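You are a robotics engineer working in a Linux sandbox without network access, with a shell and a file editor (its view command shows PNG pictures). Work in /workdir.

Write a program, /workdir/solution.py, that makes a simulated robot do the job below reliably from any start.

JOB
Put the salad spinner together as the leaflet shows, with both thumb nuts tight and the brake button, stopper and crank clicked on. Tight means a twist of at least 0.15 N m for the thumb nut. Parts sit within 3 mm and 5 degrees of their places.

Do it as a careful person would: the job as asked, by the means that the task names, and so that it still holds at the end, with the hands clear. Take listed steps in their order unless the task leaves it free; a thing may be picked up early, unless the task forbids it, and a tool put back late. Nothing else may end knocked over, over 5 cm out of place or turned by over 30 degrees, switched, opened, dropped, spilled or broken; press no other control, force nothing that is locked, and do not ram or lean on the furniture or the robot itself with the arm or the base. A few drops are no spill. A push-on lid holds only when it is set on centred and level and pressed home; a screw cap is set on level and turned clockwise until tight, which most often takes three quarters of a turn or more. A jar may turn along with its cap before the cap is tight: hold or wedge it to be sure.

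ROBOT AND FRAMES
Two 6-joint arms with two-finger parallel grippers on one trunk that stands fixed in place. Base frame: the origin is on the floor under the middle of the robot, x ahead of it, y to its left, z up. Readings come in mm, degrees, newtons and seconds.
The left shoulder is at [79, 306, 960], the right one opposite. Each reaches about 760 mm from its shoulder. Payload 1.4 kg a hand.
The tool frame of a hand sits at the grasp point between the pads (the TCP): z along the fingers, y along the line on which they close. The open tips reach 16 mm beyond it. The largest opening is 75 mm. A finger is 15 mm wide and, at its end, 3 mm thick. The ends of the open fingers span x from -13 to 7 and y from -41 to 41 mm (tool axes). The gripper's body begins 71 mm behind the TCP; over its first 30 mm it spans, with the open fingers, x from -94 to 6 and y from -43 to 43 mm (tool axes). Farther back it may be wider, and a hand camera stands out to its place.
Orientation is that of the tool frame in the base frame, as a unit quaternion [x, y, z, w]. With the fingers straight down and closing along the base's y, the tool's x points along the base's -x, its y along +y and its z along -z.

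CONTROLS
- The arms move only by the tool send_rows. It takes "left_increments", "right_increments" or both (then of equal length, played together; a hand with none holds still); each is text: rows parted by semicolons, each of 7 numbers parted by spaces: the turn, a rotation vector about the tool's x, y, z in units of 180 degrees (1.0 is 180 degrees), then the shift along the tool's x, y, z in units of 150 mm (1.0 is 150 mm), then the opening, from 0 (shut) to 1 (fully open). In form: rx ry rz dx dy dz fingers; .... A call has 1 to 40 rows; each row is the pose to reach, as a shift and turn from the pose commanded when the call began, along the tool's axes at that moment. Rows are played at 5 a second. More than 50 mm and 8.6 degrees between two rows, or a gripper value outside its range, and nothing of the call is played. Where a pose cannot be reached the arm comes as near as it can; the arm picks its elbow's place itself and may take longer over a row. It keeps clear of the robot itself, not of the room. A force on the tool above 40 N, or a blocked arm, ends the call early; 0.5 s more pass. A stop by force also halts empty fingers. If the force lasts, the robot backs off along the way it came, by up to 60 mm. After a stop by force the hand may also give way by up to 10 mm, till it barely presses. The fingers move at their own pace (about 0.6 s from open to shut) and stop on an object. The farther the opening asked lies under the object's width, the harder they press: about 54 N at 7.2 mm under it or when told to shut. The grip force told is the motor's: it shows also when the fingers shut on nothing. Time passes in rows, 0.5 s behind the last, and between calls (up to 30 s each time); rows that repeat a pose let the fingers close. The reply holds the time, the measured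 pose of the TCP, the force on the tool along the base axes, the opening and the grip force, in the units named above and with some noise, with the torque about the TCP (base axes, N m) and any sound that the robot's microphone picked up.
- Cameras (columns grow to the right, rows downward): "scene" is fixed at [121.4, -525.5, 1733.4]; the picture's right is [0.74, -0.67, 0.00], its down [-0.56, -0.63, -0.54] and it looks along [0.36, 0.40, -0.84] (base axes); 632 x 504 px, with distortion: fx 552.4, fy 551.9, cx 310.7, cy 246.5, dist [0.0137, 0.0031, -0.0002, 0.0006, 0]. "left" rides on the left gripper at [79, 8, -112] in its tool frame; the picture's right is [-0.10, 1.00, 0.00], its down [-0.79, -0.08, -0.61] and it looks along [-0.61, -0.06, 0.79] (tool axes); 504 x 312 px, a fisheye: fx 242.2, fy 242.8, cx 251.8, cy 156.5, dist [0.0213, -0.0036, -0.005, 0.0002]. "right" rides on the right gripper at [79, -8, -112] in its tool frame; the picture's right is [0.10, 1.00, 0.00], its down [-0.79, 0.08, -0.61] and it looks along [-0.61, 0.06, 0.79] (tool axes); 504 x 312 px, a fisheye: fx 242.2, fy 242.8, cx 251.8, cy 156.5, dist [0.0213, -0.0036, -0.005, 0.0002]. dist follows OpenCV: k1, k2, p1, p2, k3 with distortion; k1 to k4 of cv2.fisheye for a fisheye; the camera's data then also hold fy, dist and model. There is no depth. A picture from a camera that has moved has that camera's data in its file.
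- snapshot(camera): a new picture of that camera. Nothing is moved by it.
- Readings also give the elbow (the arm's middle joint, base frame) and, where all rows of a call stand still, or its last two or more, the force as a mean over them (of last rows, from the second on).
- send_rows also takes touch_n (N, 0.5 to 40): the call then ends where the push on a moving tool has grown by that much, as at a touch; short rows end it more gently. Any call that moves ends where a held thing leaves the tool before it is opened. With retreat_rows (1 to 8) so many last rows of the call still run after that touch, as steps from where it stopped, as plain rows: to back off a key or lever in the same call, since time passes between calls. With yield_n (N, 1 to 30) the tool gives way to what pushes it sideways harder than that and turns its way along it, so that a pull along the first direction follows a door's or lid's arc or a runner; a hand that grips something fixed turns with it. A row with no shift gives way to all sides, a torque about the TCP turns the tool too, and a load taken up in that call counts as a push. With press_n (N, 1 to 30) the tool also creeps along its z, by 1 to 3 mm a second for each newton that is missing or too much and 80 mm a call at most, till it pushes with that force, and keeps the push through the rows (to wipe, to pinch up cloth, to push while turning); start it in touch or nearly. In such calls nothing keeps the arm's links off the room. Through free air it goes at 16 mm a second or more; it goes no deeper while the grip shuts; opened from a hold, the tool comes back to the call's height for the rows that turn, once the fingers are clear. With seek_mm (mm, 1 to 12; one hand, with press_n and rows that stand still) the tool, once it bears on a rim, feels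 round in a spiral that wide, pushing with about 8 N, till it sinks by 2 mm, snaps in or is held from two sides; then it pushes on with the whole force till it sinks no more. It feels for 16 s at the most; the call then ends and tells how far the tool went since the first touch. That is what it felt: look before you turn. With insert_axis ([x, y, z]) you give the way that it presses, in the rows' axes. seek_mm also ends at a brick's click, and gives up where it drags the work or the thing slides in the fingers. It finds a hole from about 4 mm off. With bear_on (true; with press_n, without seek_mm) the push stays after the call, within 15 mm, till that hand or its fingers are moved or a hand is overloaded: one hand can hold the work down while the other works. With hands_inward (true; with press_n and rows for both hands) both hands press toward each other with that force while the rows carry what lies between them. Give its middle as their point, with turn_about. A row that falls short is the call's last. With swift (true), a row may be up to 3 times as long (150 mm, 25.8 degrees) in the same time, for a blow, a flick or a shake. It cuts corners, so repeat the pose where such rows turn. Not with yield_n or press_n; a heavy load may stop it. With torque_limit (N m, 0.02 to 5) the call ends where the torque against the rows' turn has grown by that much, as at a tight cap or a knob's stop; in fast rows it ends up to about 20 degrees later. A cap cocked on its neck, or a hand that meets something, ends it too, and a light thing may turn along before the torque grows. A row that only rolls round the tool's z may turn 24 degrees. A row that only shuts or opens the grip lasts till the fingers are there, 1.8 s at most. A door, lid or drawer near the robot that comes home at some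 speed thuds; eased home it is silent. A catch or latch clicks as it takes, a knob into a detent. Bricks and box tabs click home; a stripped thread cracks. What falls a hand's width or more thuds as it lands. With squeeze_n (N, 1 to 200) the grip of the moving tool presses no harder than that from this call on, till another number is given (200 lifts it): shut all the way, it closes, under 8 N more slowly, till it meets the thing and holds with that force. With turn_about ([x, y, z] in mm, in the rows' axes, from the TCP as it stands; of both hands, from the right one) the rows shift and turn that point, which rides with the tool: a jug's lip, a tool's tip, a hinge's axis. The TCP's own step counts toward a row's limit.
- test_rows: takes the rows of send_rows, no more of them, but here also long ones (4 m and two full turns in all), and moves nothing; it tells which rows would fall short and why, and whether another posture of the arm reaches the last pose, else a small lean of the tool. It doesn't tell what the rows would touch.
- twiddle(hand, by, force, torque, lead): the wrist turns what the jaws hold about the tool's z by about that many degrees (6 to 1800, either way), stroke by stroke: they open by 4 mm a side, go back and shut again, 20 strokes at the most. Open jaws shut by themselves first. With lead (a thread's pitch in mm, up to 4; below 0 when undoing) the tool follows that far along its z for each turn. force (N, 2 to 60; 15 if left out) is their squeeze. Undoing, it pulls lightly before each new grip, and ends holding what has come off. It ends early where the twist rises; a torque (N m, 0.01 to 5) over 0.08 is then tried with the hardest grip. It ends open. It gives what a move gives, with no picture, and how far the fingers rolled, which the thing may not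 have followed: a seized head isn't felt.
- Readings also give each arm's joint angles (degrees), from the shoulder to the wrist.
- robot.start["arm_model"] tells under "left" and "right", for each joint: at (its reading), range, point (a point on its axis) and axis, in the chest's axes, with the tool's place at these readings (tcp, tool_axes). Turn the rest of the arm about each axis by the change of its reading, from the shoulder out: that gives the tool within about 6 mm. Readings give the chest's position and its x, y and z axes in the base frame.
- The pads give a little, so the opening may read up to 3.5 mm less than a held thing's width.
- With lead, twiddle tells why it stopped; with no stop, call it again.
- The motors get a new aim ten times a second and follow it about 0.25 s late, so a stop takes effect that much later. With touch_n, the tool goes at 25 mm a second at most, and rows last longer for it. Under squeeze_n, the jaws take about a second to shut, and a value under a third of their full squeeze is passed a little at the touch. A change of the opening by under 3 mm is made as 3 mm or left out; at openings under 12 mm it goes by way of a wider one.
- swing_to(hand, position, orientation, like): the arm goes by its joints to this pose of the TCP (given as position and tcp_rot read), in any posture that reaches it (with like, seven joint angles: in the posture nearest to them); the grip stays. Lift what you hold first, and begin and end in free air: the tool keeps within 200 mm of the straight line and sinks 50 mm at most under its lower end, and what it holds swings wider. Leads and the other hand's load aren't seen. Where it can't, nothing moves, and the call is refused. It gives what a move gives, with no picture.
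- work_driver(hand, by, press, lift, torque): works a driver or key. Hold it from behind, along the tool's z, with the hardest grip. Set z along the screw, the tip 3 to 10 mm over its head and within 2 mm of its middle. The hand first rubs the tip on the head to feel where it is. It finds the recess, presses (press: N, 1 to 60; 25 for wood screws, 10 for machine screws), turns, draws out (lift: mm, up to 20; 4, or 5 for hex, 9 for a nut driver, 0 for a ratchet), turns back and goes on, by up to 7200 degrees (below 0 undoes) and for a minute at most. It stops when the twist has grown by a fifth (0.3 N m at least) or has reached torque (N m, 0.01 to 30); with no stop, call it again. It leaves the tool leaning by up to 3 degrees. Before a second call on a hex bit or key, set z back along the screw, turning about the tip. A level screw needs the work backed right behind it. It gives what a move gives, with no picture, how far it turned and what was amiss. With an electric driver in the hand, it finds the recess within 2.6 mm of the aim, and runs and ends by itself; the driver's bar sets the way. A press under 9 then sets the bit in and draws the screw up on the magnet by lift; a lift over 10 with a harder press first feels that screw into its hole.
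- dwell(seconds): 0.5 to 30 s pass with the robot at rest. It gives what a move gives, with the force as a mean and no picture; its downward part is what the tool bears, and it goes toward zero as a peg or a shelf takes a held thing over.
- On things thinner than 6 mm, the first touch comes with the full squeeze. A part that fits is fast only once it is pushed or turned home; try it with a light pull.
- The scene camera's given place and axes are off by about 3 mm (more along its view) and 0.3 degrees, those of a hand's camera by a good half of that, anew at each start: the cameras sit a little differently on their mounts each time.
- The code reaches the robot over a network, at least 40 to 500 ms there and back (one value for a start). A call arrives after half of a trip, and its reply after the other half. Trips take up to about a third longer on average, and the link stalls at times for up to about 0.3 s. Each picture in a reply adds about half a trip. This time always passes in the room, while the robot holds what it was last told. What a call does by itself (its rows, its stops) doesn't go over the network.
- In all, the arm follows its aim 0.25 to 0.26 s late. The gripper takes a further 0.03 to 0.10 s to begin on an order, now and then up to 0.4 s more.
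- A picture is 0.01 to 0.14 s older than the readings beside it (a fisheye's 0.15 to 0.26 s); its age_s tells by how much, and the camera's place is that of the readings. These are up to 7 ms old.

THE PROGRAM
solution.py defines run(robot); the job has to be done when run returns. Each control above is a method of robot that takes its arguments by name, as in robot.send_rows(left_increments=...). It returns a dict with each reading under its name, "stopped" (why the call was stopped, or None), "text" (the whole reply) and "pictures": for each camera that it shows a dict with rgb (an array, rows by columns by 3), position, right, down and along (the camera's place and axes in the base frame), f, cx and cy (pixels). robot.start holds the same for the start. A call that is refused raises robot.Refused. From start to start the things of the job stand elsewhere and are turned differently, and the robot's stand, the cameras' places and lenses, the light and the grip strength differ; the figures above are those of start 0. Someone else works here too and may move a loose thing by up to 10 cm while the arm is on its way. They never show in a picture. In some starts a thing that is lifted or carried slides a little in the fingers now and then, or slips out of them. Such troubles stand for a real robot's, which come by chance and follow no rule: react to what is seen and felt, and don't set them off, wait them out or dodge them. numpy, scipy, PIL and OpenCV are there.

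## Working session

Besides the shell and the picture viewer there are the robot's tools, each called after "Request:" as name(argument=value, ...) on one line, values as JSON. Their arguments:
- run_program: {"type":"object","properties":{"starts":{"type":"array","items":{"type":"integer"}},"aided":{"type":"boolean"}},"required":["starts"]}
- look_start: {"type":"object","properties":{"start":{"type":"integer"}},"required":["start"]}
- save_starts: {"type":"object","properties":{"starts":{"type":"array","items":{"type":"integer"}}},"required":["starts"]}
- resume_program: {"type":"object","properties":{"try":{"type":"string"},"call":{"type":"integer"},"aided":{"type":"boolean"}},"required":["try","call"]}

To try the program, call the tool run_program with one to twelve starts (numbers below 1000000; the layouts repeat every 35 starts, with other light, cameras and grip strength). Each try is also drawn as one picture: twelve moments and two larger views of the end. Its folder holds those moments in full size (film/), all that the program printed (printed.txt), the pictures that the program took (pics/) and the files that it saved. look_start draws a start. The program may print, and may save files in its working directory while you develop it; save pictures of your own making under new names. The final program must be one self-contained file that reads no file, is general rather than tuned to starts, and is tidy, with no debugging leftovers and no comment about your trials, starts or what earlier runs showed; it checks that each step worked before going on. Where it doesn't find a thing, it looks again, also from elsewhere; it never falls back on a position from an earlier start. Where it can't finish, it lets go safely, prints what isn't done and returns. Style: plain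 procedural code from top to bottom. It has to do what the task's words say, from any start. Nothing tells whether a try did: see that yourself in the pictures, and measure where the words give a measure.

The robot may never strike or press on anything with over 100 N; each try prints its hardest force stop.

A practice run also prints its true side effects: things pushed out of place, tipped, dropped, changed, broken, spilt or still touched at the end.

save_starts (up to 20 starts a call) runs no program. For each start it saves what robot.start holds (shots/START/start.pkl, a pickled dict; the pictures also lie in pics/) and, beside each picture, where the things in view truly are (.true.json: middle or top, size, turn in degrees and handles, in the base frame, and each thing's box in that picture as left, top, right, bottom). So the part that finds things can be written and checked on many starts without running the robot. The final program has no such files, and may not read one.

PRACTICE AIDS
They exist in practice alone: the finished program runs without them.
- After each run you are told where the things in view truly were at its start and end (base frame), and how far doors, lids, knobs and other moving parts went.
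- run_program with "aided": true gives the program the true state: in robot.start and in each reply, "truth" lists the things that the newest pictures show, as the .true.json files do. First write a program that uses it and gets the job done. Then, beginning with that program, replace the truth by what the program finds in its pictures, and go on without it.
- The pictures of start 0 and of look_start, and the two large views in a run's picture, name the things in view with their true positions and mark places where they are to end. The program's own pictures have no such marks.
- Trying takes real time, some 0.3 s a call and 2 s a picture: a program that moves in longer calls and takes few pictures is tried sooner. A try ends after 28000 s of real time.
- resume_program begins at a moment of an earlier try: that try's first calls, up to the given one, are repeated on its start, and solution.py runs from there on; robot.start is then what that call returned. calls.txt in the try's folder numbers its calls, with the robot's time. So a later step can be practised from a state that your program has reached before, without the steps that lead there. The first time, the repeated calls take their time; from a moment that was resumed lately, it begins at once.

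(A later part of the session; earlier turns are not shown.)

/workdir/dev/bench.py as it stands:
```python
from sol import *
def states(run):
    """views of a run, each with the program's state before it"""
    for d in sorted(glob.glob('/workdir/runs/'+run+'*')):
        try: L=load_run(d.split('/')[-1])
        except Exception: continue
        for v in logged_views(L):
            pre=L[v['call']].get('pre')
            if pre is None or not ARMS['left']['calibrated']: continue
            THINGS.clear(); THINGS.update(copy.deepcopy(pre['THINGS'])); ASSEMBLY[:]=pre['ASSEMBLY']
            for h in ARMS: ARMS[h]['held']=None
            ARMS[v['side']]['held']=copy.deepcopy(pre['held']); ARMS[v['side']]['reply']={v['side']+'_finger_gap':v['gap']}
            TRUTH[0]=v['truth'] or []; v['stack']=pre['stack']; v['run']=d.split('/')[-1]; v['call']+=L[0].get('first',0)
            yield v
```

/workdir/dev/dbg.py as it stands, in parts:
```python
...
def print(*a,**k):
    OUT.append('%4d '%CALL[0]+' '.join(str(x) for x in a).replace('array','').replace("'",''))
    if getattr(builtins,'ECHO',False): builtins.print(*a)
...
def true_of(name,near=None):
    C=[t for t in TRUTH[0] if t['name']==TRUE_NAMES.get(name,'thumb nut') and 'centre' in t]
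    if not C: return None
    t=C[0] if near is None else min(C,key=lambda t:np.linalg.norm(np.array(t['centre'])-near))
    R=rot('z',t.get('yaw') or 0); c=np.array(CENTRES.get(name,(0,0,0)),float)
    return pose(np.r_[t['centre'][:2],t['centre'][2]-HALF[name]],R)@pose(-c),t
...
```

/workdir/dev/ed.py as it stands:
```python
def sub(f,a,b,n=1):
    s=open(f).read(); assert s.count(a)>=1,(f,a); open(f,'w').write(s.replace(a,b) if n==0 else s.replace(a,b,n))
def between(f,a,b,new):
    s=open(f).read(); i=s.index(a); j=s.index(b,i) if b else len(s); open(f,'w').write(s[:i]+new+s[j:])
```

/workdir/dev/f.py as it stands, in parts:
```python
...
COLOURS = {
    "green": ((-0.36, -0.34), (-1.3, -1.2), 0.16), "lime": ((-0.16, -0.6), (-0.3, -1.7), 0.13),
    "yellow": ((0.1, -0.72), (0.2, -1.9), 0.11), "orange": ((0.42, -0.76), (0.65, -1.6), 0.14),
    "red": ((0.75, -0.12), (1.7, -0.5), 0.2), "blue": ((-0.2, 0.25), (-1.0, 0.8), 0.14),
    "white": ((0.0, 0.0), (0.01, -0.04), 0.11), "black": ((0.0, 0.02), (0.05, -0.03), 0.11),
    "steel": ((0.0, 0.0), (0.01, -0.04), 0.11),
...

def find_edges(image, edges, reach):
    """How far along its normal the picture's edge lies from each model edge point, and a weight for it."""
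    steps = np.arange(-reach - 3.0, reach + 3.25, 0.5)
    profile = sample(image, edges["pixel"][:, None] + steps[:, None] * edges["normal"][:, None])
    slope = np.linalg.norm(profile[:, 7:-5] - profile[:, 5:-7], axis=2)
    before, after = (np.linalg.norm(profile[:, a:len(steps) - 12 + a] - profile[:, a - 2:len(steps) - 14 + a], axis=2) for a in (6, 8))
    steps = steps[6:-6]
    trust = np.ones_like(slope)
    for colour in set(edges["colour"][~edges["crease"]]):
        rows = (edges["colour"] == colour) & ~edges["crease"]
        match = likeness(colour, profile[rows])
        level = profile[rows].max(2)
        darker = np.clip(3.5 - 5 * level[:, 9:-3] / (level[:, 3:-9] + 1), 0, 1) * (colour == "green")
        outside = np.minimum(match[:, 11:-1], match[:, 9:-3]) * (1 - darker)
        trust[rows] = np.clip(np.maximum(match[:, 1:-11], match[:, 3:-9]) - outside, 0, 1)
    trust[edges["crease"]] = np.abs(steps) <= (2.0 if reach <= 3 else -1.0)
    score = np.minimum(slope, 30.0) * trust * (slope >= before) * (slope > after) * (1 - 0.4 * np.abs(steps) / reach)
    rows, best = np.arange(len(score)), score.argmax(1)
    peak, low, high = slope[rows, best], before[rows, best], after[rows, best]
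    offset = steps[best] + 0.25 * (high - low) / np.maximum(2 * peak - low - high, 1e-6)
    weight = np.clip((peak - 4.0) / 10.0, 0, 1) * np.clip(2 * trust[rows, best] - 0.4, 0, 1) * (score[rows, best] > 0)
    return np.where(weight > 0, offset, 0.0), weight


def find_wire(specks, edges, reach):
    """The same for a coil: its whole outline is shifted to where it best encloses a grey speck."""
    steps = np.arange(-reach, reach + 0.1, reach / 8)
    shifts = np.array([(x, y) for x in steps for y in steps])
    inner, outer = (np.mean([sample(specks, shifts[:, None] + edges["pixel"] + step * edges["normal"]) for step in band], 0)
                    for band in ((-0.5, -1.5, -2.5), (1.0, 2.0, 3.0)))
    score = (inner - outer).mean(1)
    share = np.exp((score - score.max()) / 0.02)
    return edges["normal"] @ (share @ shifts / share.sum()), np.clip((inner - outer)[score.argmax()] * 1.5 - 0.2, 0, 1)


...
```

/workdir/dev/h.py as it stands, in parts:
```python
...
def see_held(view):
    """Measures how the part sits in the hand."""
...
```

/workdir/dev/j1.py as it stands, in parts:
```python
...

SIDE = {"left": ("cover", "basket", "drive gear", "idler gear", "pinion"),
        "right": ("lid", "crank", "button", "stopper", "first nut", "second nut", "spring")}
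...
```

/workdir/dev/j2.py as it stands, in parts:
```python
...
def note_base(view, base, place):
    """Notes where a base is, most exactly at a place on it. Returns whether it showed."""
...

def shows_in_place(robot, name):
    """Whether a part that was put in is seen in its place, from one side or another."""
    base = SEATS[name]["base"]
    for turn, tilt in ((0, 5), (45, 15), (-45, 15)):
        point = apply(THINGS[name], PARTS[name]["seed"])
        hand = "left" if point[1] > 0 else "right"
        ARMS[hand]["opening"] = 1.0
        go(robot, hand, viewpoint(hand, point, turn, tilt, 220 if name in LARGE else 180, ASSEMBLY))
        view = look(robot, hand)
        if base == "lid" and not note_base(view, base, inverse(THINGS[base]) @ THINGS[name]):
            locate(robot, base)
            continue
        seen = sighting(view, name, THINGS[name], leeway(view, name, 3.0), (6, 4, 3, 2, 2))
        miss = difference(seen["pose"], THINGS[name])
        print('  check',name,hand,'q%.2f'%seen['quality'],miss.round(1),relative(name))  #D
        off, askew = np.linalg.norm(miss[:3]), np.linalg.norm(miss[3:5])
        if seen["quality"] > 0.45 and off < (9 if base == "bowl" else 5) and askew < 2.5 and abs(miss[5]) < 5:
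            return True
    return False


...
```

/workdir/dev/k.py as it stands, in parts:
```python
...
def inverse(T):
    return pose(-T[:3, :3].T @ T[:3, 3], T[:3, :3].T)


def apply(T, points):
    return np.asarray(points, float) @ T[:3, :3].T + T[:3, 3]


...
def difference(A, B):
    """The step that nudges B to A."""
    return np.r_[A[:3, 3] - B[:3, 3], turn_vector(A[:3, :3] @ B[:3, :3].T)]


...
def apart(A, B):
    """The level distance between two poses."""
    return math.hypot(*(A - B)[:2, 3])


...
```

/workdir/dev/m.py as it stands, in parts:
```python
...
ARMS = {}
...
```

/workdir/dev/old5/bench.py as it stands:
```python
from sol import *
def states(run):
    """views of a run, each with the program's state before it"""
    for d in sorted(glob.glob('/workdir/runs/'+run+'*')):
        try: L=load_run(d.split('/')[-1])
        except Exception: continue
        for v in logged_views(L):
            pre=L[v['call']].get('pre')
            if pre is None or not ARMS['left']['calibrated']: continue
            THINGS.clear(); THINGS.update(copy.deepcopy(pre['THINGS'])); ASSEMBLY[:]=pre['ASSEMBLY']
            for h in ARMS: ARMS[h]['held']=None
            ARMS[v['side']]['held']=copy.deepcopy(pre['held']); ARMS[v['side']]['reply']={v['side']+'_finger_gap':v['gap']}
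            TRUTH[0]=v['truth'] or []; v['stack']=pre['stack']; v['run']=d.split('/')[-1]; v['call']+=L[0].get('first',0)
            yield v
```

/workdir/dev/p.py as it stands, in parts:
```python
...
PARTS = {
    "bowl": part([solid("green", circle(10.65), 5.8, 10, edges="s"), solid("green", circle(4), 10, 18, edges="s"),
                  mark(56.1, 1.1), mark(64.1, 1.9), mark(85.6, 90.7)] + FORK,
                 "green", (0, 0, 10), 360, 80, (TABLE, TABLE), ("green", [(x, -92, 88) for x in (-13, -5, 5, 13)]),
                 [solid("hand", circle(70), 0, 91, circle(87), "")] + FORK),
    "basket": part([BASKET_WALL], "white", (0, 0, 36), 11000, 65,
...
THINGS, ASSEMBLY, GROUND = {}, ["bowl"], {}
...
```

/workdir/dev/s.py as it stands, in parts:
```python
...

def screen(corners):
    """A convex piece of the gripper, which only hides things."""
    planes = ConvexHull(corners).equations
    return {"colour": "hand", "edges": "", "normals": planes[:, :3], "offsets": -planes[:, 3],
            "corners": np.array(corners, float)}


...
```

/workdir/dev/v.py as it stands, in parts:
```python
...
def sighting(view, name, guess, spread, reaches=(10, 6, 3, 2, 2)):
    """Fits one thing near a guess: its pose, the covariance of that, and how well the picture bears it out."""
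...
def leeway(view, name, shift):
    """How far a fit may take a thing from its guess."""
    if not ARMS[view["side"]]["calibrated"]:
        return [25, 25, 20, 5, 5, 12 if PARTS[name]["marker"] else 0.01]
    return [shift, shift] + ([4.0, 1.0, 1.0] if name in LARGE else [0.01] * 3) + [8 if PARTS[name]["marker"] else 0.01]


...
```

View /tmp/a.png

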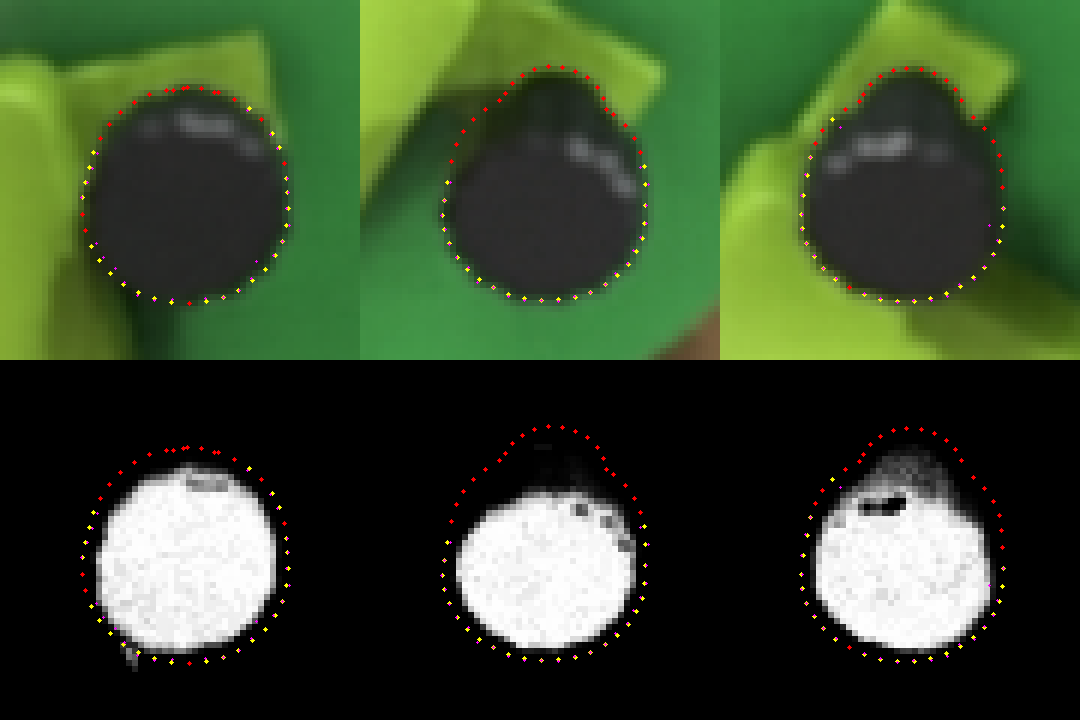

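```bash
cd /workdir/dev; cat > t64.py <<'E'
from bench import *
import sol,inspect; sol.print=lambda *a,**k:None
# check and held views: quality and error for variants
src=open('f.py').read(); fe=src[src.index('def find_edges'):src.index('def find_wire')]
deep=fe.replace('np.arange(-reach - 3.0,','np.arange(-reach - 3.0,').replace("np.maximum(match[:, 1:-11], match[:, 3:-9])","np.maximum(np.maximum(match[:, 1:-11], match[:, :-12]), match[:, 3:-9])")
C0=dict(COLOURS)
VAR={'base':(fe,{}),'deep':(deep,{}),'blk':(fe,{'black':((0.04,0.0),(-0.16,-0.16),0.13)}),'blk2':(deep,{'black':((0.04,0.0),(-0.25,-0.25),0.13)})}
rows={}
for run in sys.argv[1].split(','):
  for v in states(run):
    held=ARMS[v['side']]['held']
    if 'shows_in_place' in v['stack'] and len(ASSEMBLY)>2: name=ASSEMBLY[-1]; kind='chk'; note_base(v,'lid',inverse(THINGS['lid'])@THINGS[name])
    elif held and 'hover' in v['stack']: name=held['name']; kind='held'
    elif 'pick' in v['stack'] and not held and 'nut' in sys.argv[2]:
        name=min(THINGS,key=lambda n:apart(THINGS[n],v['tool'])); kind='pick'
    else: continue
    if not any(x in name for x in sys.argv[2].split(',')): continue
    for k,(code,col) in VAR.items():
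        exec(code,sol.__dict__); COLOURS.update(C0); COLOURS.update(col)
        if kind=='held':
            h0=copy.deepcopy(held); got=[]; f0=sol.fit; sol.fit=lambda *a:got.append(f0(*a)) or got[-1]; sol.see_held(v); sol.fit=f0; held.update(h0)
            q,x=got[0][2],got[0][0][:2]
        else:
            s=sol.sighting(v,name,THINGS[name],leeway(v,name,3),(6,4,3,2,2)); q=s['quality']; x=difference(s['pose'],THINGS[name])[:2]
        rows.setdefault((kind,name.replace('first ','').replace('second ',''),k),[]).append((q,np.linalg.norm(x)))
for k in sorted(rows):
    r=np.array(rows[k]); print(k,len(r),'q min/10/50',np.percentile(r[:,0],[0,10,50]).round(2),'shift 50/90/100',np.percentile(r[:,1],[50,90,100]).round(1))
E
time python3 t64.py 040 nut
```

```text
('chk', 'nut', 'base') 27 q min/10/50 [0.39 0.45 0.74] shift 50/90/100 [1.1 1.5 3.9]
('chk', 'nut', 'blk') 27 q min/10/50 [0.62 0.79 0.9 ] shift 50/90/100 [1.1 1.4 3.9]
('chk', 'nut', 'blk2') 27 q min/10/50 [0.77 0.83 0.92] shift 50/90/100 [1.1 1.4 4. ]
('chk', 'nut', 'deep') 27 q min/10/50 [0.43 0.55 0.79] shift 50/90/100 [1.1 1.4 4. ]
('held', 'nut', 'base') 47 q min/10/50 [0.48 0.58 0.85] shift 50/90/100 [0.1 0.4 0.7]
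('held', 'nut', 'blk') 47 q min/10/50 [0.53 0.72 0.91] shift 50/90/100 [0.1 0.2 0.5]
('held', 'nut', 'blk2') 47 q min/10/50 [0.53 0.72 0.91] shift 50/90/100 [0.1 0.2 0.5]
('held', 'nut', 'deep') 47 q min/10/50 [0.55 0.61 0.89] shift 50/90/100 [0.1 0.3 0.7]
('pick', 'nut', 'base') 48 q min/10/50 [0.69 0.84 0.89] shift 50/90/100 [1.  2.4 4.3]
('pick', 'nut', 'blk') 48 q min/10/50 [0.72 0.84 0.9 ] shift 50/90/100 [1.  2.4 4.3]
('pick', 'nut', 'blk2') 48 q min/10/50 [0.71 0.85 0.91] shift 50/90/100 [1.  2.4 4.3]
('pick', 'nut', 'deep') 48 q min/10/50 [0.76 0.84 0.91] shift 50/90/100 [1.  2.4 4.3]
real	0m26.110s
user	0m24.462s
sys	0m0.891s
```

```bash
cd /workdir/dev; echo 63; awk '$1>=486 && $1<=527' ../runs/040_start63/out.txt | cut -c1-150; echo 71;  grep -v "^ *[0-9]*     " ../runs/040_start71/out.txt | awk '$1>=345 && $1<=530' | cut -c1-130
```

```text
63
 487   base lid (q0.94, ([ 0.2,  0.4,  0.7, -0.1,  0.5, -0. ]), E[2.7 0.3 0.1 y1 t0])
 487   stroke left tilt 10 180 R[0.4 -0.4 -7.0 y-96 t0]
 488     arrive [-1.9  0.9 -1.9]
 489     arrive [ 0.6 -0.4 -1.7]
 491     turn 25 M [-0.19, -0.25, 0.06] F [-3.0, 1.5, 7.2] lag 1.2
 492     turn 50 M [-0.06, -0.01, 0.03] F [-0.3, -0.3, 9.0] lag 0.9
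 493     turn 75 M [-0.01, -0.01, 0.05] F [-1.3, -0.4, 9.7] lag 1.1
 494     turn 100 M [0.01, -0.14, 0.03] F [-0.5, -1.1, 9.9] lag 0.9
 495     turn 125 M [-0.06, -0.17, 0.06] F [-2.5, 0.1, 8.8] lag 0.9
 496     turn 150 M [-0.05, -0.25, 0.03] F [0.7, -2.1, 10.0] lag 1.1
 497     turn 175 M [-0.12, -0.32, 0.12] F [-3.5, 1.7, 7.1] lag 0.7
 498     turn 180 M [-0.14, -0.28, 0.09] F [-2.0, 1.7, 7.4] lag 1.2
 502   base lid (q0.93, ([ 0.5,  0. ,  0.6,  0.1,  0.4, -0.7]), E[3.1 0.3 0.3 y1 t0])
 502   stroke left tilt 10 180 R[-0.1 0.5 -7.0 y84 t0]
 503     arrive [ 2.3 -0.8  2.4]
 504     arrive [-1.6  1.4 -2.5]
 505     arrive [ 3.8 -3.6  7.8]
 506 trouble: the first nut isnt on its stud
 511   look lid left (q0.92, ([-0.7, -0.8, -0.4, -0.3,  0.1, -0.5]), E[2.4 -0.4 -0.4 y0 t0])
 513   base lid (q0.89, ([ 1.3,  1.4,  0.6, -0.2,  0.7,  1. ]), E[3.7 1.0 0.2 y1 t0])
 513   stroke left tilt 10 180 R[-0.1 0.5 -7.0 y84 t0]
 515     arrive [-1.8  1.1 -2.4]
 516     arrive [-0.9  1.  -3.8]
 517     arrive [ 0.2 -0.4  0.4]
 519     turn 25 M [0.09, 0.07, 0.29] F [1.3, -1.0, 10.0] lag 2.7
 520     turn 30 M [0.19, 0.09, 0.35] F [1.8, -2.1, 19.0] lag 2.7
 522   tight after 30.0
 525   look lid left (q0.91, ([-1.3, -1.4, -0. , -0.2,  0.2, -1.2]), E[2.4 -0.4 -0.3 y-0 t0])
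 525 == first nutT call 525 t 1220.3
71
 352   base lid (q0.77, ([-0.4,  0.3, -0.5,  0.6, -0. , -0.1]), E[-2.0 0.8 0.1 y-1 t0])
 352   stroke left tilt 2 180 R[-0.5 -0.6 -2.0 y20 t0]
 366   base lid (q0.77, ([-0.6,  0.1, -0.7,  0.9, -0.2, -0.5]), E[-1.5 0.9 -0.1 y-2 t0])
 366   stroke left tilt 2 180 R[-0.1 0.7 -3.0 y-159 t0]
 380   base lid None
 380 trouble: the lid isnt where it was
 385   look lid left (q0.86, ([ 0.5, -0.2, -0.8, -0.1, -0.1,  1. ]), E[-1.1 -0.3 -0.1 y-1 t0])
 387   base lid (q0.83, ([ 0.1, -0. ,  0.2,  0.9, -0.1, -0.8]), E[-1.0 -0.3 0.0 y-1 t0])
 387   stroke left tilt 2 180 R[0.4 -0.1 -3.0 y22 t0]
 402   base lid (q0.82, ([ 0.4,  1.2, -0.9, -0. ,  0.3,  1.1]), E[-1.6 1.9 -0.0 y-0 t0])
 402   stroke left tilt 2 180 R[-0.1 0.7 -4.0 y-157 t0]
 416   base lid (q0.85, ([-0.7,  0.3,  0.2,  0. ,  0.2,  0.1]), E[-1.4 1.2 0.0 y-0 t0])
 416   stroke left tilt 2 180 R[0.4 -0.1 -4.0 y24 t0]
 430   base lid (q0.77, ([-0.5,  0.4, -0.1,  0.4,  0. , -0.6]), E[-1.8 1.6 -0.1 y-1 t0])
 430   stroke left tilt 2 180 R[-1.0 0.2 -5.0 y-155 t0]
 444   base lid (q0.77, ([-0.2, -0.2, -0.1,  0.8,  0. , -0.5]), E[-2.1 0.4 0.1 y-1 t0])
 444   stroke left tilt 2 180 R[-0.5 -0.6 -5.0 y26 t0]
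 458   base lid (q0.69, ([ 0.5,  0.3, -0.8,  0.4,  0.1,  0.4]), E[-1.6 1.8 -0.1 y-1 t0])
 458   stroke left tilt 2 180 R[-0.1 0.7 -6.0 y-153 t0]
 472   base lid (q0.81, ([ 0.1, -0.3,  0. ,  0.5,  0.1, -0.3]), E[-1.5 0.4 0.2 y-1 t0])
 472   stroke left tilt 2 180 R[0.4 -0.1 -6.0 y28 t0]
 486   base lid None
 486 trouble: the lid isnt where it was
 491   look lid left (q0.85, ([-0.1, -1. , -0.7, -0.2, -0.1,  0.2]), E[-1.7 -0.5 -0.1 y-0 t0])
 493   base lid (q0.85, ([ 0.3,  0.5, -0.2,  1. , -0.1, -0.9]), E[-1.4 0.0 -0.3 y-1 t0])
 493   stroke left tilt 2 180 R[-0.6 -0.3 -7.0 y-151 t0]
 508   base lid None
 508 trouble: the lid isnt where it was
 513   look lid left (q0.90, ([-0.1, -0.2, -0.4, -0.2, -0. ,  0.9]), E[-1.5 -0.2 0.1 y-0 t0])
 515   base lid (q0.85, ([ 0.5,  1.3, -0.3, -0.1,  0.3,  0.6]), E[-1.0 1.1 -0.2 y0 t0])
 515   stroke left tilt 2 180 R[-0.6 -0.3 -7.0 y30 t0]
 524   tight after 40.0
 527   look lid left (q0.80, ([-0.8, -0.3,  0.1, -0.3, -0.1, -0.6]), E[-1.9 0.8 -0.1 y-0 t0])
 527 == first nutT call 527 t 1172.3
 530   look second nut right (q0.90, ([-0.1,  0.2, -0. ,  0. , -0. , -0. ]), E[-1.0 -0.1 -0.0 y0 t0])
 530 plan second nut right cost 0.3 grip [ 0.  0. 18.] q [ -9.  53. -18. -43.  -2.   0.] [ 47.  32.  -5. -35.  -2.   2.] tilt 8
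```

```bash
cd /workdir/dev; echo 74; grep -E "sites|  to |plan cover|trouble" ../runs/040_start74/out.txt | cut -c1-170; awk '$1>=240 && $1<=252' ../runs/040_start74/out.txt | cut -c1-130; echo 62; grep -E "sites|  to |plan first|trouble" ../runs/040_start62/out.txt | cut -c1-170; awk '$1>=312 && $1<=335' ../runs/040_start62/out.txt | cut -c1-130; grep -n "JOINT_LOW" k.py; grep -h "sites" ../runs/040*/out.txt | cut -c1-70
```

```text
74
  50 sites 192 now 41 best 31 [406. -33.] 86
 241 plan cover left cost 13.4 grip [50.  0.  5.] q [-13.  73. -51. -20.   2. 107.] [-44.  52. -33. -18.   2. -49.] tilt 0
 250 trouble: the left arm cant reach its aim
 266 plan cover left cost 11.2 grip [50.  0.  5.] q [-13.  71. -48. -22.   2. 106.] [-44.  53. -33. -18.   2. -48.] tilt 0
 279 trouble: the left arm cant reach its aim
 295 plan cover left cost 9.6 grip [50.  0.  5.] q [-13.  70. -46. -23.   2. 106.] [-44.  53. -33. -18.   2. -49.] tilt 0
1028 all done; troubles: [ 250 trouble: the left arm cant reach its aim,  279 trouble: the left arm cant reach its aim]
 241   look cover left (q0.97, ([-0.6, -1.3,  0.3, -0.1,  0.1, -0.1]), E[0.5 -1.1 0.3 y-0 t0])
 241 plan cover left cost 13.4 grip [50.  0.  5.] q [-13.  73. -51. -20.   2. 107.] [-44.  52. -33. -18.   2. -49.] tilt 0
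 243   pick look cover q0.92 [ 1.1  1.7 -0.2 -0.1  0.2 -0.2] E[1.6 0.6 0.1 y-1 t0]
 245   pick look cover q0.93 [ 0.1 -0.2 -0.2 -0.   0.3 -0. ] E[1.7 0.5 -0.1 y-1 t0]
 246     off [-0.87  0.34] [-6.8 -0.2  0.7  0.2]
 247   lowered 1 [-1.   0.  -1.3  0.3 -0.1 -0.2] [-0.6, 0.2, 1.2]
 250   held cover q0.88 [-1.4 -0.6  0.6  0.4  0.9  0. ] gap 55.4 E[1.1 1.2 0.6 y0 t2]
 250 trouble: the left arm cant reach its aim
62
  51 sites 360 now 527 best 58 [575.  43.] 83
  51   to [450. 100.] -30
  78 sites 72 now 73 best 69 [459. 112.] -31
 311 plan first nut right cost 8.2 grip [ 0.  0. 18.] q [ -9.  45.   7. -92.  -2.  -1.] [ 48.  57. -40. -56.  -1.   0.] tilt 40
 321 trouble: the right arm cant reach its aim
 337 plan first nut right cost 8.4 grip [ 0.  0. 18.] q [ -24.   30.   38. -107.   -2.   -1.] [ 48.  57. -40. -56.  -1.  -0.] tilt 40
 948 all done; troubles: [ 321 trouble: the right arm cant reach its aim]
 313   pick look first nut q0.91 [ 1.3 -0.1  0.  -0.  -0.   0. ] E[-0.0 -1.4 0.0 y0 t0]
 315   pick look first nut q0.89 [-0.6  0.1  0.  -0.  -0.  -0. ] E[-1.5 -1.2 0.6 y0 t0]
 316     off [1.82 0.02] [-7.3 -0.1  0.3 -0. ]
 317     off [ 0.64 -0.97] [-7.8 -0.2  0.6 -0.2]
 318   lowered 1 [-0.6  1.1  0.8  0.3  0.2  0.3] [-1.0, -0.3, 0.2]
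 321   held first nut q0.90 [-0.9 -0.3 -0.  -0.7 -3.2 -0. ] gap 23.4 E[-1.3 -1.4 0.9 y0 t1]
 321 trouble: the right arm cant reach its aim
 326     press 0 4.0 [ 1.5 -1.6  4.9 -0.5 -0.4 -0.1] F [0.3, -0.4, -1.3] 
 327     press 2 4.0 [-1.8  0.   1.7 -0.2  0.3 -0.1] F [1.2, -1.1, 0.3] 
 328     press 2 1.7 [-2.1 -1.1  1.6 -0.3  0.3 -0.2] F [-1.0, 1.4, 1.5] 
 334   look lid left (q0.87, ([-0. ,  1. , -0.2, -0.2,  0.2,  0.1]), E[-0.3 1.8 -0.2 y-0 t0])
86:JOINT_LOW = np.array([-148.0, -88.0, -88.0, -178.0, -88.0, -118.0])
  50 sites 360 now 75 best 18 [544. -26.] -91
  75 sites 120 now 50 best 25 [420.  32.] -15
 100 sites 120 now 23 best 22 [410.  41.] 58
  51 sites 360 now 207 best 36 [521.  31.] 115
  73 sites 360 now 37 best 36 [451.  46.] 32
  50 sites 360 now 156 best 54 [560. -70.] -78
  77 sites 168 now 53 best 53 [447. -29.] -135
  50 sites 360 now 58 best 50 [ 484. -145.] -90
  51 sites 360 now 527 best 58 [575.  43.] 83
  78 sites 72 now 73 best 69 [459. 112.] -31
  51 sites 360 now 80 best 32 [524.  55.] -88
  73 sites 168 now 39 best 29 [430.  80.] -119
  50 sites 360 now 103 best 20 [ 401. -141.] 65
  74 sites 360 now 23 best 23 [ 352. -106.] 59
  50 sites 360 now 213 best 42 [532. -41.] 116
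  74 sites 360 now 43 best 42 [446. -53.] -148
  51 sites 360 now 35 best 9 [435.  48.] -107
  73 sites 360 now 8 best 8 [366.  15.] -30
  50 sites 360 now 374 best 58 [556. -18.] 65
  73 sites 120 now 67 best 66 [444.  63.] 15
  50 sites 192 now 41 best 31 [406. -33.] 86
  51 sites 360 now 23 best 19 [424.   8.] -70
```

```bash
cd /workdir/dev; awk '$1>=828 && $1<=885' ../runs/040_start69/out.txt | cut -c1-130;  grep -E "held|base|insert" ../runs/040_start69/out.txt | awk '$1>885 && $1<1075' | sed -E 's/\(q/q/; s/\(?\[[^E]*\]\)?,? (gap [0-9.]+ )?E/E/' | awk '{printf "%s | ", $0} /insert/{print ""}' | tr -s ' ' | cut -c1-260
```

```text
 828   look stopper right (q0.87, ([-1.1, -0.6, -0. ,  0. , -0. , -0. ]), E[-1.8 -0.8 -0.0 y0 t0])
 828 plan stopper right cost 0.3 grip [ 0.  0. 10.] q [ -8.  43.   4. -54.   1.   1.] [ 40.  40. -13. -34.   0.  -3.] tilt 8
 830   pick look stopper q0.89 [-0.1 -0.9 -0.   0.  -0.  -0. ] E[-1.9 -1.6 -0.0 y0 t0]
 832   pick look stopper q0.87 [-0.1 -0.  -0.  -0.   0.   0. ] E[-2.0 -1.6 0.0 y0 t0]
 833     off [ 1.54 -0.86] [-6.   0.2  0.4  0.1]
 834     off [0.87 0.62] [-6.   0.3  0.6 -0.1]
 836   lowered 2 [-1.1 -0.8  0.6 -0.2  0.3  0. ] [-0.9, 0.2, 0.1]
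 839   held stopper q0.75 [ 0.5 -0.5  0.  -0.   0.1  0. ] gap 20.5 E[-2.5 -1.1 0.6 y0 t1]
 841   held stopper q0.91 [ 0.2 -0.1  0.   0.1 -0.1  0. ] gap 20.5 E[0.4 -1.5 1.2 y0 t1]
 841   base lid (q0.70, ([ 0.8, -1.7, -0.8,  0.7, -0.4, -3.1]), E[1.7 -1.2 0.0 y-3 t0])
 843   held stopper q0.91 [ 0.1  0.2 -0.   0.3 -0.3 -0. ] gap 20.5 E[0.7 -0.2 1.7 y0 t1]
 843   base lid (q0.64, ([-0.5,  0.6, -0.3,  0.7, -0.4, -0.5]), E[1.1 -0.6 -0.2 y-4 t0])
 845     arrive [ 0.  -1.   1.7]
 845     off [0.19 1.21] [-8.9 -0.8  1.  -0.1]
 846     off [-0.38 -0.43] [-8.8 -1.1  1.1 -0.1]
 849   lowered 3 [0.4 0.3 0.4 0.1 0.1 0.1] [-1.2, -1.8, 4.8]
 850     press 0 4.0 [ 1.7  0.8  8.1  0.4 -0.2  0.1] F [0.6, 0.9, 0.9] 
 851     press 2 4.0 [ 2.   0.6  8.   0.3 -0.2  0. ] F [-1.0, -0.7, 1.5] 
 852     press 4 0.0 [ 1.9  0.5  7.7  0.2 -0.3  0.1] F [0.9, -0.7, 3.6] 
 852   insert stopper try 0 0 0 height 7.7
 856   held stopper q0.82 [ 0.   0.1 -0.   0.2 -0.3  0. ] gap 20.2 E[-0.2 -0.2 2.3 y0 t2]
 856   base lid (q0.68, ([-0.8,  0.7,  0.4,  0.6, -0.6,  0.5]), E[0.4 0.1 0.2 y-3 t0])
 858     arrive [ 1.2  0.7 -0. ]
 858     off [-1.37 -0.85] [-7.1 -0.9  1.   0. ]
 859     off [-1.3  -0.62] [-7.5 -0.8  1.  -0.1]
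 860     off [ 0.04 -0.21] [-7.4 -0.7  0.7 -0.1]
 863   lowered 3 [ 0.1  0.3  0.2 -0.   0.1  0.1] [-1.4, -2.5, 5.0]
 864     press 0 4.0 [ 1.4  0.7  8.   0.2 -0.1  0. ] F [1.5, 1.4, 2.2] 
 865     press 2 4.0 [ 1.5  0.2  7.8  0.2  0.  -0.1] F [1.5, 0.8, 4.0] 
 866     press 4 0.0 [ 1.4  0.4  7.6  0.2 -0.1  0. ] F [1.0, 0.2, 3.2] 
 866   insert stopper try 0 0 0 height 7.6
 870   held stopper q0.87 [-0.1  0.1 -0.   0.2 -0.4  0. ] gap 20.2 E[0.2 -0.4 2.1 y0 t2]
 870   base lid (q0.68, ([ 0.8, -0.6, -0.1,  0.7, -0.6, -0.5]), E[1.2 -0.5 -0.1 y-4 t0])
 872     arrive [-0.7 -0.7 -1.1]
 872     off [0.56 0.49] [-6.  -0.6  0.6 -0. ]
 873     off [-2.3  -1.58] [-8.3 -1.2  1.1  0. ]
 874     off [-1.35 -1.64] [-8.2 -1.2  0.9 -0.2]
 875     off [-1.32 -0.88] [-8.4 -1.2  0.8 -0.1]
 878   lowered 3 [ 1.   1.3  0.3  0.4 -0.   0.2] [-2.1, -1.1, 5.3]
 879     press 0 4.0 [ 1.8  1.3  8.2  0.4 -0.2  0.1] F [-2.0, -0.2, 0.1] 
 880     press 2 4.0 [ 4.4  1.6  8.8  0.5 -0.6 -0. ] F [-0.9, -0.4, -0.7] 
 881     press 4 0.0 [ 2.3  1.3  8.1  0.2 -0.4  0.2] F [-0.4, -0.5, 1.8] 
 881   insert stopper try 2.5 0 0 height 8.1
 885   held stopper q0.82 [ 0.1  0.1 -0.   0.2 -0.3  0. ] gap 20.2 E[-0.3 0.1 1.8 y0 t2]
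 885   base lid (q0.71, ([-0.7,  0.6,  0.2,  0.6, -0.4, -0. ]), E[0.5 0.1 -0.0 y-4 t0])
 895 insert stopper try -2.5 0 0 height 8.0 | 
 899 held stopper q0.87 E[-0.2 -0.6 2.1 y0 t2] | 899 base lid q0.67, E[0.4 0.3 0.2 y-4 t0]) | 901 held stopper q0.87 E[-0.1 -0.4 2.3 y0 t2] | 901 base lid q0.68, E[0.5 0.2 -0.1 y-4 t0]) | 909 insert stopper try 0 2.2 0 height 7.9 | 
 913 held stopper q0.91 E[0.5 -0.5 2.5 y0 t3] | 913 base lid q0.66, E[1.1 -0.7 0.3 y-4 t0]) | 922 insert stopper try 0 -2.2 0 height 7.7 | 
 926 held stopper q0.91 E[-0.7 -0.1 2.0 y0 t2] | 926 base lid q0.63, E[0.3 0.5 -0.3 y-3 t0]) | 935 insert stopper try 5 0 0 height 7.9 | 
 939 held stopper q0.91 E[0.2 -0.5 2.6 y0 t3] | 939 base lid q0.82, E[1.3 -0.4 0.2 y-14 t0]) | 941 held stopper q0.87 E[0.5 -0.3 2.5 y0 t2] | 941 base lid None | 952 insert stopper try -5 0 0 height 7.1 | 
 956 held stopper q0.91 E[0.7 -1.8 1.9 y0 t2] | 956 base lid q0.65, E[1.2 -1.0 0.1 y-1 t0]) | 958 held stopper q0.87 E[-0.2 -0.7 2.5 y0 t4] | 958 base lid q0.66, E[1.0 0.1 0.1 y-3 t0]) | 960 held stopper q0.91 E[-0.8 0.2 2.3 y0 t3] | 960 base lid q0.66, E[0.2 
 972 held stopper q0.91 E[1.2 -1.0 2.6 y0 t4] | 972 base lid q0.78, E[1.5 -0.7 0.2 y-13 t0]) | 974 held stopper q0.91 E[0.5 -0.5 1.8 y0 t3] | 974 base lid None | 986 insert stopper try -3 -2.5 0 height 7.1 | 
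 990 held stopper q0.91 E[-0.0 -0.1 2.2 y0 t3] | 990 base lid None | 999 insert stopper try 3 -2.5 0 height 6.7 | 
1003 held stopper q0.87 E[-0.4 0.6 2.2 y0 t5] | 1003 base lid None | 1013 insert stopper try -3 2.5 0 height 7.6 | 
1038 held stopper q0.87 E[-2.4 -0.6 0.1 y0 t1] | 1040 held stopper q0.87 E[1.1 -1.0 1.4 y0 t2] | 1040 base lid q0.82, E[1.9 -1.0 0.1 y-1 t0]) | 1042 held stopper q0.87 E[0.6 -0.1 1.2 y0 t1] | 1042 base lid q0.79, E[1.3 -0.4 0.0 y-1 t0]) | 1053 insert stopper t
1057 held stopper q0.82 E[0.5 -0.0 1.5 y0 t2] | 1057 base lid q0.77, E[1.2 -0.5 0.0 y-1 t0]) | 1067 insert stopper try 0 0 0 height 1.5 | 
```

```bash
cd /workdir/dev; cat ov.py | head -20; python3 ov.py 040_start69 "[841,843,939]" lid 1.6 150
```

```text
"""ov.py RUN calls name [zoom] : crops of the snapshots at these calls, with the model drawn at the true pose (relative to the calibrated camera)"""
from sol import *
L=load_run(sys.argv[1]); f=L[0].get('first',0); calls=eval(sys.argv[2]); name=sys.argv[3]; z=float(sys.argv[4]) if len(sys.argv)>4 else 3; half=int(sys.argv[5]) if len(sys.argv)>5 else 55
V=[v for v in logged_views(L) if v['call']+f in calls]; I=[]
for v in V:
    TRUTH[0]=v['truth']; r=true_of(name,v['tool'][:3,3])
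    c=project(v['picture'],apply(inverse(v['camera']),apply(r[0],PARTS[name]['seed']))) if r else np.array([252,146])
    x0=int(np.clip(c[0]-half,0,504-2*half)); y0=int(np.clip(c[1]-half,0,312-2*half))
    im=cv2.resize(v['picture']['rgb'][y0:y0+2*half,x0:x0+2*half,::-1],None,fx=z,fy=z,interpolation=cv2.INTER_CUBIC)
    if r and len(sys.argv)>6:
        e=visible_edges(v['picture'],PARTS[name]['solids'],inverse(v['camera'])@r[0],v['hand'])
        for p in e['pixel']: cv2.circle(im,tuple(np.round((p-[x0,y0]+.5)*z-.5).astype(int)),1,(0,0,255),-1)
    im=im[::-1,::-1].copy(); cv2.putText(im,str(v['call']+f),(2,12),0,.45,(0,255,255)); I.append(im)
cols=4
while len(I)%cols: I.append(I[0]*0)
cv2.imwrite('/tmp/a.png',np.vstack([np.hstack(I[i:i+cols]) for i in range(0,len(I),cols)]))
```

View /tmp/a.png

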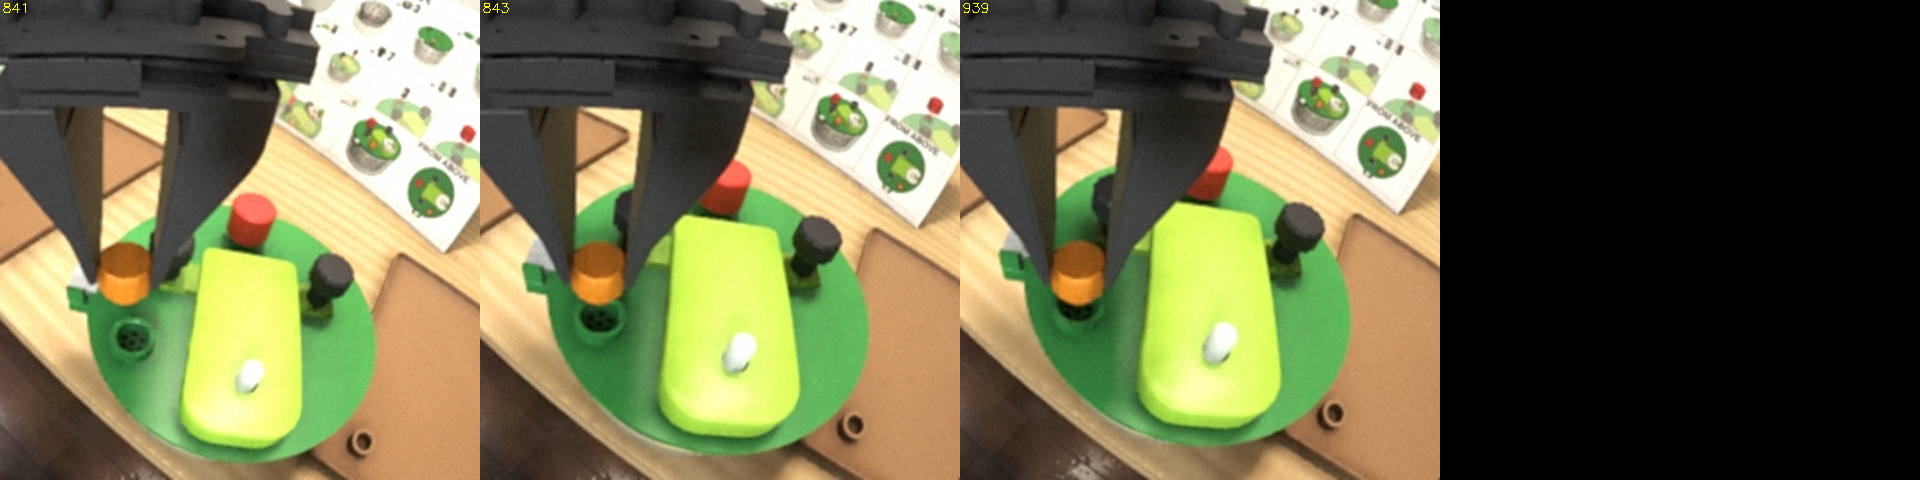

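```bash
cd /workdir/dev; python3 - <<'E'
from ed import *
sub('f.py','"black": ((0.0, 0.02), (0.05, -0.03), 0.11)','"black": ((0.04, 0.0), (-0.25, -0.25), 0.13)')
sub('s.py','''def screen(corners):''','''def moved(piece, T):
    """A solid taken to the pose T."""
    normals = piece["normals"] @ T[:3, :3].T
    return dict(piece, normals=normals, offsets=piece["offsets"] + normals @ T[:3, 3], along=piece["along"] @ T[:3, :3].T,
                **{key: apply(T, piece[key]) for key in ("corners", "middle", "points")})


def screen(corners):''')
E
cat > t65.py <<'E'
from bench import *
import sol; sol.print=lambda *a,**k:None
L0=list(PARTS['lid']['solids']); rows={}
src=open('f.py').read(); fe=src[src.index('def find_edges'):src.index('def find_wire')]
deep=fe.replace("np.maximum(match[:, 1:-11], match[:, 3:-9])","np.maximum(np.maximum(match[:, 1:-11], match[:, :-12]), match[:, 3:-9])")
VAR={'base':([],fe),'cover':(['cover'],fe),'all':(['cover','drive gear','first nut','second nut','button','stopper'],fe),'alldeep':(['cover','drive gear','first nut','second nut','button','stopper'],deep)}
for run in sys.argv[1].split(','):
  for v in states(run):
    if 'cover' not in ASSEMBLY or not any(x in v['stack'] for x in ('hover','tighten')): continue
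    r=true_of('lid')
    if not r or ('tighten' in v['stack'] and v['call']%3): continue
    kind='hover' if 'hover' in v['stack'] else 'stroke'
    for k,(names,code) in VAR.items():
        exec(code,sol.__dict__)
        names=[n for n in names if n in ASSEMBLY and not(kind=='stroke' and n==ASSEMBLY[-1] and 'nut' in n)]
        PARTS['lid']['solids']=L0+[moved(p,inverse(THINGS['lid'])@THINGS[n]) for n in names for p in PARTS[n]['solids']]
        saved={n:THINGS.pop(n) for n in names}
        s=sol.sighting(v,'lid',THINGS['lid'],leeway(v,'lid',6)); THINGS.update(saved)
        e=difference(s['pose'],r[0]); rows.setdefault((kind,k),[]).append((s['quality'],np.hypot(*e[:2]),e[2],abs(e[5]),np.hypot(*e[3:5])))
for k in sorted(rows):
    r=np.array(rows[k]); print(k,len(r),'q 0/2/10/50',np.percentile(r[:,0],[0,2,10,50]).round(2),'xy',np.percentile(r[:,1],[50,90,99]).round(1),'z %.1f+-%.1f'%(r[:,2].mean(),r[:,2].std()),'yaw',np.percentile(r[:,3],[50,90,99]).round(1),'tilt',np.percentile(r[:,4],[50,90]).round(1))
E
time python3 t65.py 040
```

```text
('hover', 'all') 177 q 0/2/10/50 [0.62 0.68 0.75 0.82] xy [1.2 3.  6.5] z 0.7+-0.7 yaw [0.3 0.8 1.2] tilt [0.5 0.8]
('hover', 'alldeep') 177 q 0/2/10/50 [0.63 0.69 0.75 0.83] xy [1.2 2.9 6.5] z 0.7+-0.7 yaw [0.3 0.8 1.2] tilt [0.5 0.8]
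('hover', 'base') 177 q 0/2/10/50 [0.44 0.47 0.6  0.84] xy [1.3 3.2 6.3] z 0.7+-0.8 yaw [ 0.6  3.6 14.6] tilt [0.4 1.4]
('hover', 'cover') 177 q 0/2/10/50 [0.45 0.59 0.69 0.82] xy [1.3 3.  6.4] z 0.9+-0.8 yaw [0.3 0.9 1.2] tilt [0.5 0.9]
('stroke', 'all') 105 q 0/2/10/50 [0.68 0.71 0.74 0.81] xy [1.6 3.1 4.1] z 0.2+-0.8 yaw [0.3 0.8 1. ] tilt [0.6 0.9]
('stroke', 'alldeep') 105 q 0/2/10/50 [0.69 0.71 0.75 0.82] xy [1.6 3.1 4. ] z 0.2+-0.8 yaw [0.3 0.8 1. ] tilt [0.6 0.9]
('stroke', 'base') 105 q 0/2/10/50 [0.56 0.77 0.79 0.88] xy [1.4 3.  4. ] z 0.3+-0.9 yaw [0.3 0.9 1.5] tilt [0.4 0.8]
('stroke', 'cover') 105 q 0/2/10/50 [0.6  0.67 0.76 0.83] xy [1.7 3.  4.2] z 0.2+-0.9 yaw [0.3 0.8 1. ] tilt [0.6 1.1]
real	1m10.359s
user	2m1.303s
sys	0m1.171s
```

```bash
cd /workdir/dev; sed -i "s/^VAR=.*/VAR={'base':(fe,{}),'deep':(deep,{})}/" t64.py; python3 t64.py 040 "gear,pinion,cover,button,stopper,crank,lid,basket" | cut -c1-130; awk '$1>=800 && $1<=925' ../runs/040_start74/out.txt | grep -E "plan|held|base|insert|lowered" | cut -c1-125 | head -40
```

```text
('chk', 'cover', 'base') 12 q min/10/50 [0.81 0.83 0.88] shift 50/90/100 [0.9 1.2 1.2]
('chk', 'cover', 'deep') 12 q min/10/50 [0.83 0.84 0.89] shift 50/90/100 [0.9 1.2 1.2]
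('chk', 'drive gear', 'base') 12 q min/10/50 [0.57 0.59 0.64] shift 50/90/100 [0.7 1.3 1.5]
('chk', 'drive gear', 'deep') 12 q min/10/50 [0.57 0.59 0.66] shift 50/90/100 [0.7 1.1 1.5]
('chk', 'idler gear', 'base') 12 q min/10/50 [0.69 0.72 0.76] shift 50/90/100 [0.7 1.2 1.3]
('chk', 'idler gear', 'deep') 12 q min/10/50 [0.72 0.73 0.76] shift 50/90/100 [0.7 1.2 1.3]
('chk', 'pinion', 'base') 12 q min/10/50 [0.65 0.66 0.76] shift 50/90/100 [0.7 1.1 1.3]
('chk', 'pinion', 'deep') 12 q min/10/50 [0.65 0.66 0.75] shift 50/90/100 [0.7 1.3 1.5]
('held', 'basket', 'base') 24 q min/10/50 [0.42 0.62 0.73] shift 50/90/100 [0.1 0.2 0.2]
('held', 'basket', 'deep') 24 q min/10/50 [0.43 0.62 0.73] shift 50/90/100 [0.1 0.2 0.3]
('held', 'button', 'base') 30 q min/10/50 [0.43 0.64 0.74] shift 50/90/100 [0.1 0.4 0.5]
('held', 'button', 'deep') 30 q min/10/50 [0.63 0.65 0.74] shift 50/90/100 [0.1 0.4 0.5]
('held', 'cover', 'base') 24 q min/10/50 [0.67 0.72 0.82] shift 50/90/100 [0.2 0.9 1.8]
('held', 'cover', 'deep') 24 q min/10/50 [0.68 0.73 0.81] shift 50/90/100 [0.2 0.9 1.8]
('held', 'crank', 'base') 25 q min/10/50 [0.61 0.65 0.72] shift 50/90/100 [0.1 0.2 0.4]
('held', 'crank', 'deep') 25 q min/10/50 [0.64 0.66 0.72] shift 50/90/100 [0.1 0.2 0.3]
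('held', 'drive gear', 'base') 25 q min/10/50 [0.46 0.49 0.55] shift 50/90/100 [0.3 1.4 1.8]
('held', 'drive gear', 'deep') 25 q min/10/50 [0.49 0.49 0.57] shift 50/90/100 [0.3 1.5 1.8]
('held', 'idler gear', 'base') 24 q min/10/50 [0.5  0.58 0.71] shift 50/90/100 [0.2 0.5 0.7]
('held', 'idler gear', 'deep') 24 q min/10/50 [0.52 0.59 0.72] shift 50/90/100 [0.2 0.5 0.8]
('held', 'lid', 'base') 24 q min/10/50 [0.6  0.68 0.77] shift 50/90/100 [0.1 0.7 2.2]
('held', 'lid', 'deep') 24 q min/10/50 [0.64 0.69 0.76] shift 50/90/100 [0.1 0.7 2.2]
('held', 'pinion', 'base') 24 q min/10/50 [0.63 0.68 0.75] shift 50/90/100 [0.2 0.4 0.4]
('held', 'pinion', 'deep') 24 q min/10/50 [0.65 0.66 0.74] shift 50/90/100 [0.2 0.4 0.4]
('held', 'stopper', 'base') 42 q min/10/50 [0.5  0.65 0.87] shift 50/90/100 [0.1 0.3 0.4]
('held', 'stopper', 'deep') 42 q min/10/50 [0.5  0.62 0.87] shift 50/90/100 [0.1 0.3 0.4]
 803   insert spring try 0 0 0 height 3.7
 807   held spring q0.73 [-0.4  0.3  0.  -0.   0.   0. ] gap 11.2 E[2.1 1.2 1.0 y0 t0]
 807   base lid None
 813   lowered 2 [-0.1  0.2 -4.9 -0.3  0.5  0.3] [-0.2, -0.6, 0.4]
 817   insert spring try 0 0 0 height 4.1
 821   held spring q0.69 [ 0.1 -0.2 -0.   0.  -0.  -0. ] gap 11.2 E[2.4 0.4 0.6 y0 t0]
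 821   base lid None
 828   lowered 2 [-1.  -1.2 -5.8 -0.8  0.7  0.2] [-0.2, 0.2, 0.2]
 831   insert spring try 2.5 0 0 height 4.0
 835   held spring q0.86 [-0.   0.3  0.  -0.   0.   0. ] gap 11.4 E[2.3 0.7 0.9 y0 t1]
 835   base lid None
 843   lowered 3 [ 0.1  0.   0.2 -0.   0.2  0.2] [-3.3, -3.2, 7.6]
 845   insert spring try -2.5 0 0 height 15.9
 849   held spring q0.63 [ 0.7 -1.4 -0.   0.1 -0.  -0. ] gap 11.4 E[4.1 0.1 -1.7 y0 t0]
 849   base lid (q0.68, ([ 1.4, -1.1,  1.7,  1.2, -0.4, -3. ]), E[0.3 -1.0 0.8 y0 t0])
 851   held spring q0.69 [-0.6  1.   0.  -0.   0.   0. ] gap 11.4 E[2.5 2.2 -0.1 y0 t1]
 851   base lid None
 861   lowered 4 [-0.6  0.7 -1.7  0.2  0.5  0.4] [-1.7, -2.8, 5.3]
 863   insert spring try 0 2.2 0 height 14.7
 867   held spring q0.73 [-0.1  0.4  0.  -0.   0.   0. ] gap 11.4 E[3.4 1.5 0.1 y0 t1]
 867   base lid (q0.61, ([-0.1,  0.3,  1. ,  1.2, -0.8,  8.2]), E[0.2 -0.7 0.6 y8 t0])
 875   lowered 4 [ 0.7  0.9 -1.2 -0.  -0.   0.3] [-2.6, -2.5, 8.2]
 877   insert spring try 0 -2.2 0 height 15.4
 881   held spring q0.91 [-0.1 -0.   0.  -0.  -0.   0. ] gap 11.4 E[2.8 3.5 -0.6 y0 t0]
 881   base lid None
 888   lowered 4 [ 0.6  1.2 -1.5 -0.2  0.2  0.3] [-3.0, -2.1, 7.9]
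 890   insert spring try 5 0 0 height 15.2
 894   held spring q0.77 [-0.  0. -0. -0. -0.  0.] gap 11.2 E[2.6 2.8 -1.3 y0 t2]
 894   base lid (q0.65, ([ 0.8,  1.5,  0.6,  1.4, -0.4, -3. ]), E[-0.0 -0.2 -0.1 y4 t0])
 902   lowered 4 [ 0.9  0.9 -0.7  0.2 -0.   0.3] [-3.9, -2.4, 8.3]
 904   insert spring try -5 0 0 height 15.8
 908   held spring q0.58 [ 0.7 -3.1 -0.   0.1 -0.1  0. ] gap 11.2 E[4.7 1.0 -4.7 y0 t1]
 908   base lid (q0.66, ([ 0.9, -0.5,  2.1,  1.2, -0.4, -4.7]), E[0.8 -0.7 0.7 y-0 t0])
 910   held spring q0.69 [-0.7  2.9  0.  -0.1  0.1  0. ] gap 11.2 E[3.9 3.6 -2.3 y0 t1]
 910   base lid (q0.64, ([-0.9,  1.5,  1.1,  1.3, -0.9,  1.9]), E[-0.1 0.8 0.6 y1 t0])
 916   lowered 4 [-0.  -0.1 -7.8 -0.5  0.6  0.1] [0.4, 0.2, -0.1]
 920   insert spring try 3 2.5 0 height 1.6
 925   base lid (q0.85, ([-1.3, -0.2,  1. ,  0.6, -0.2, -2.2]), E[-1.4 0.4 0.3 y0 t0])
```

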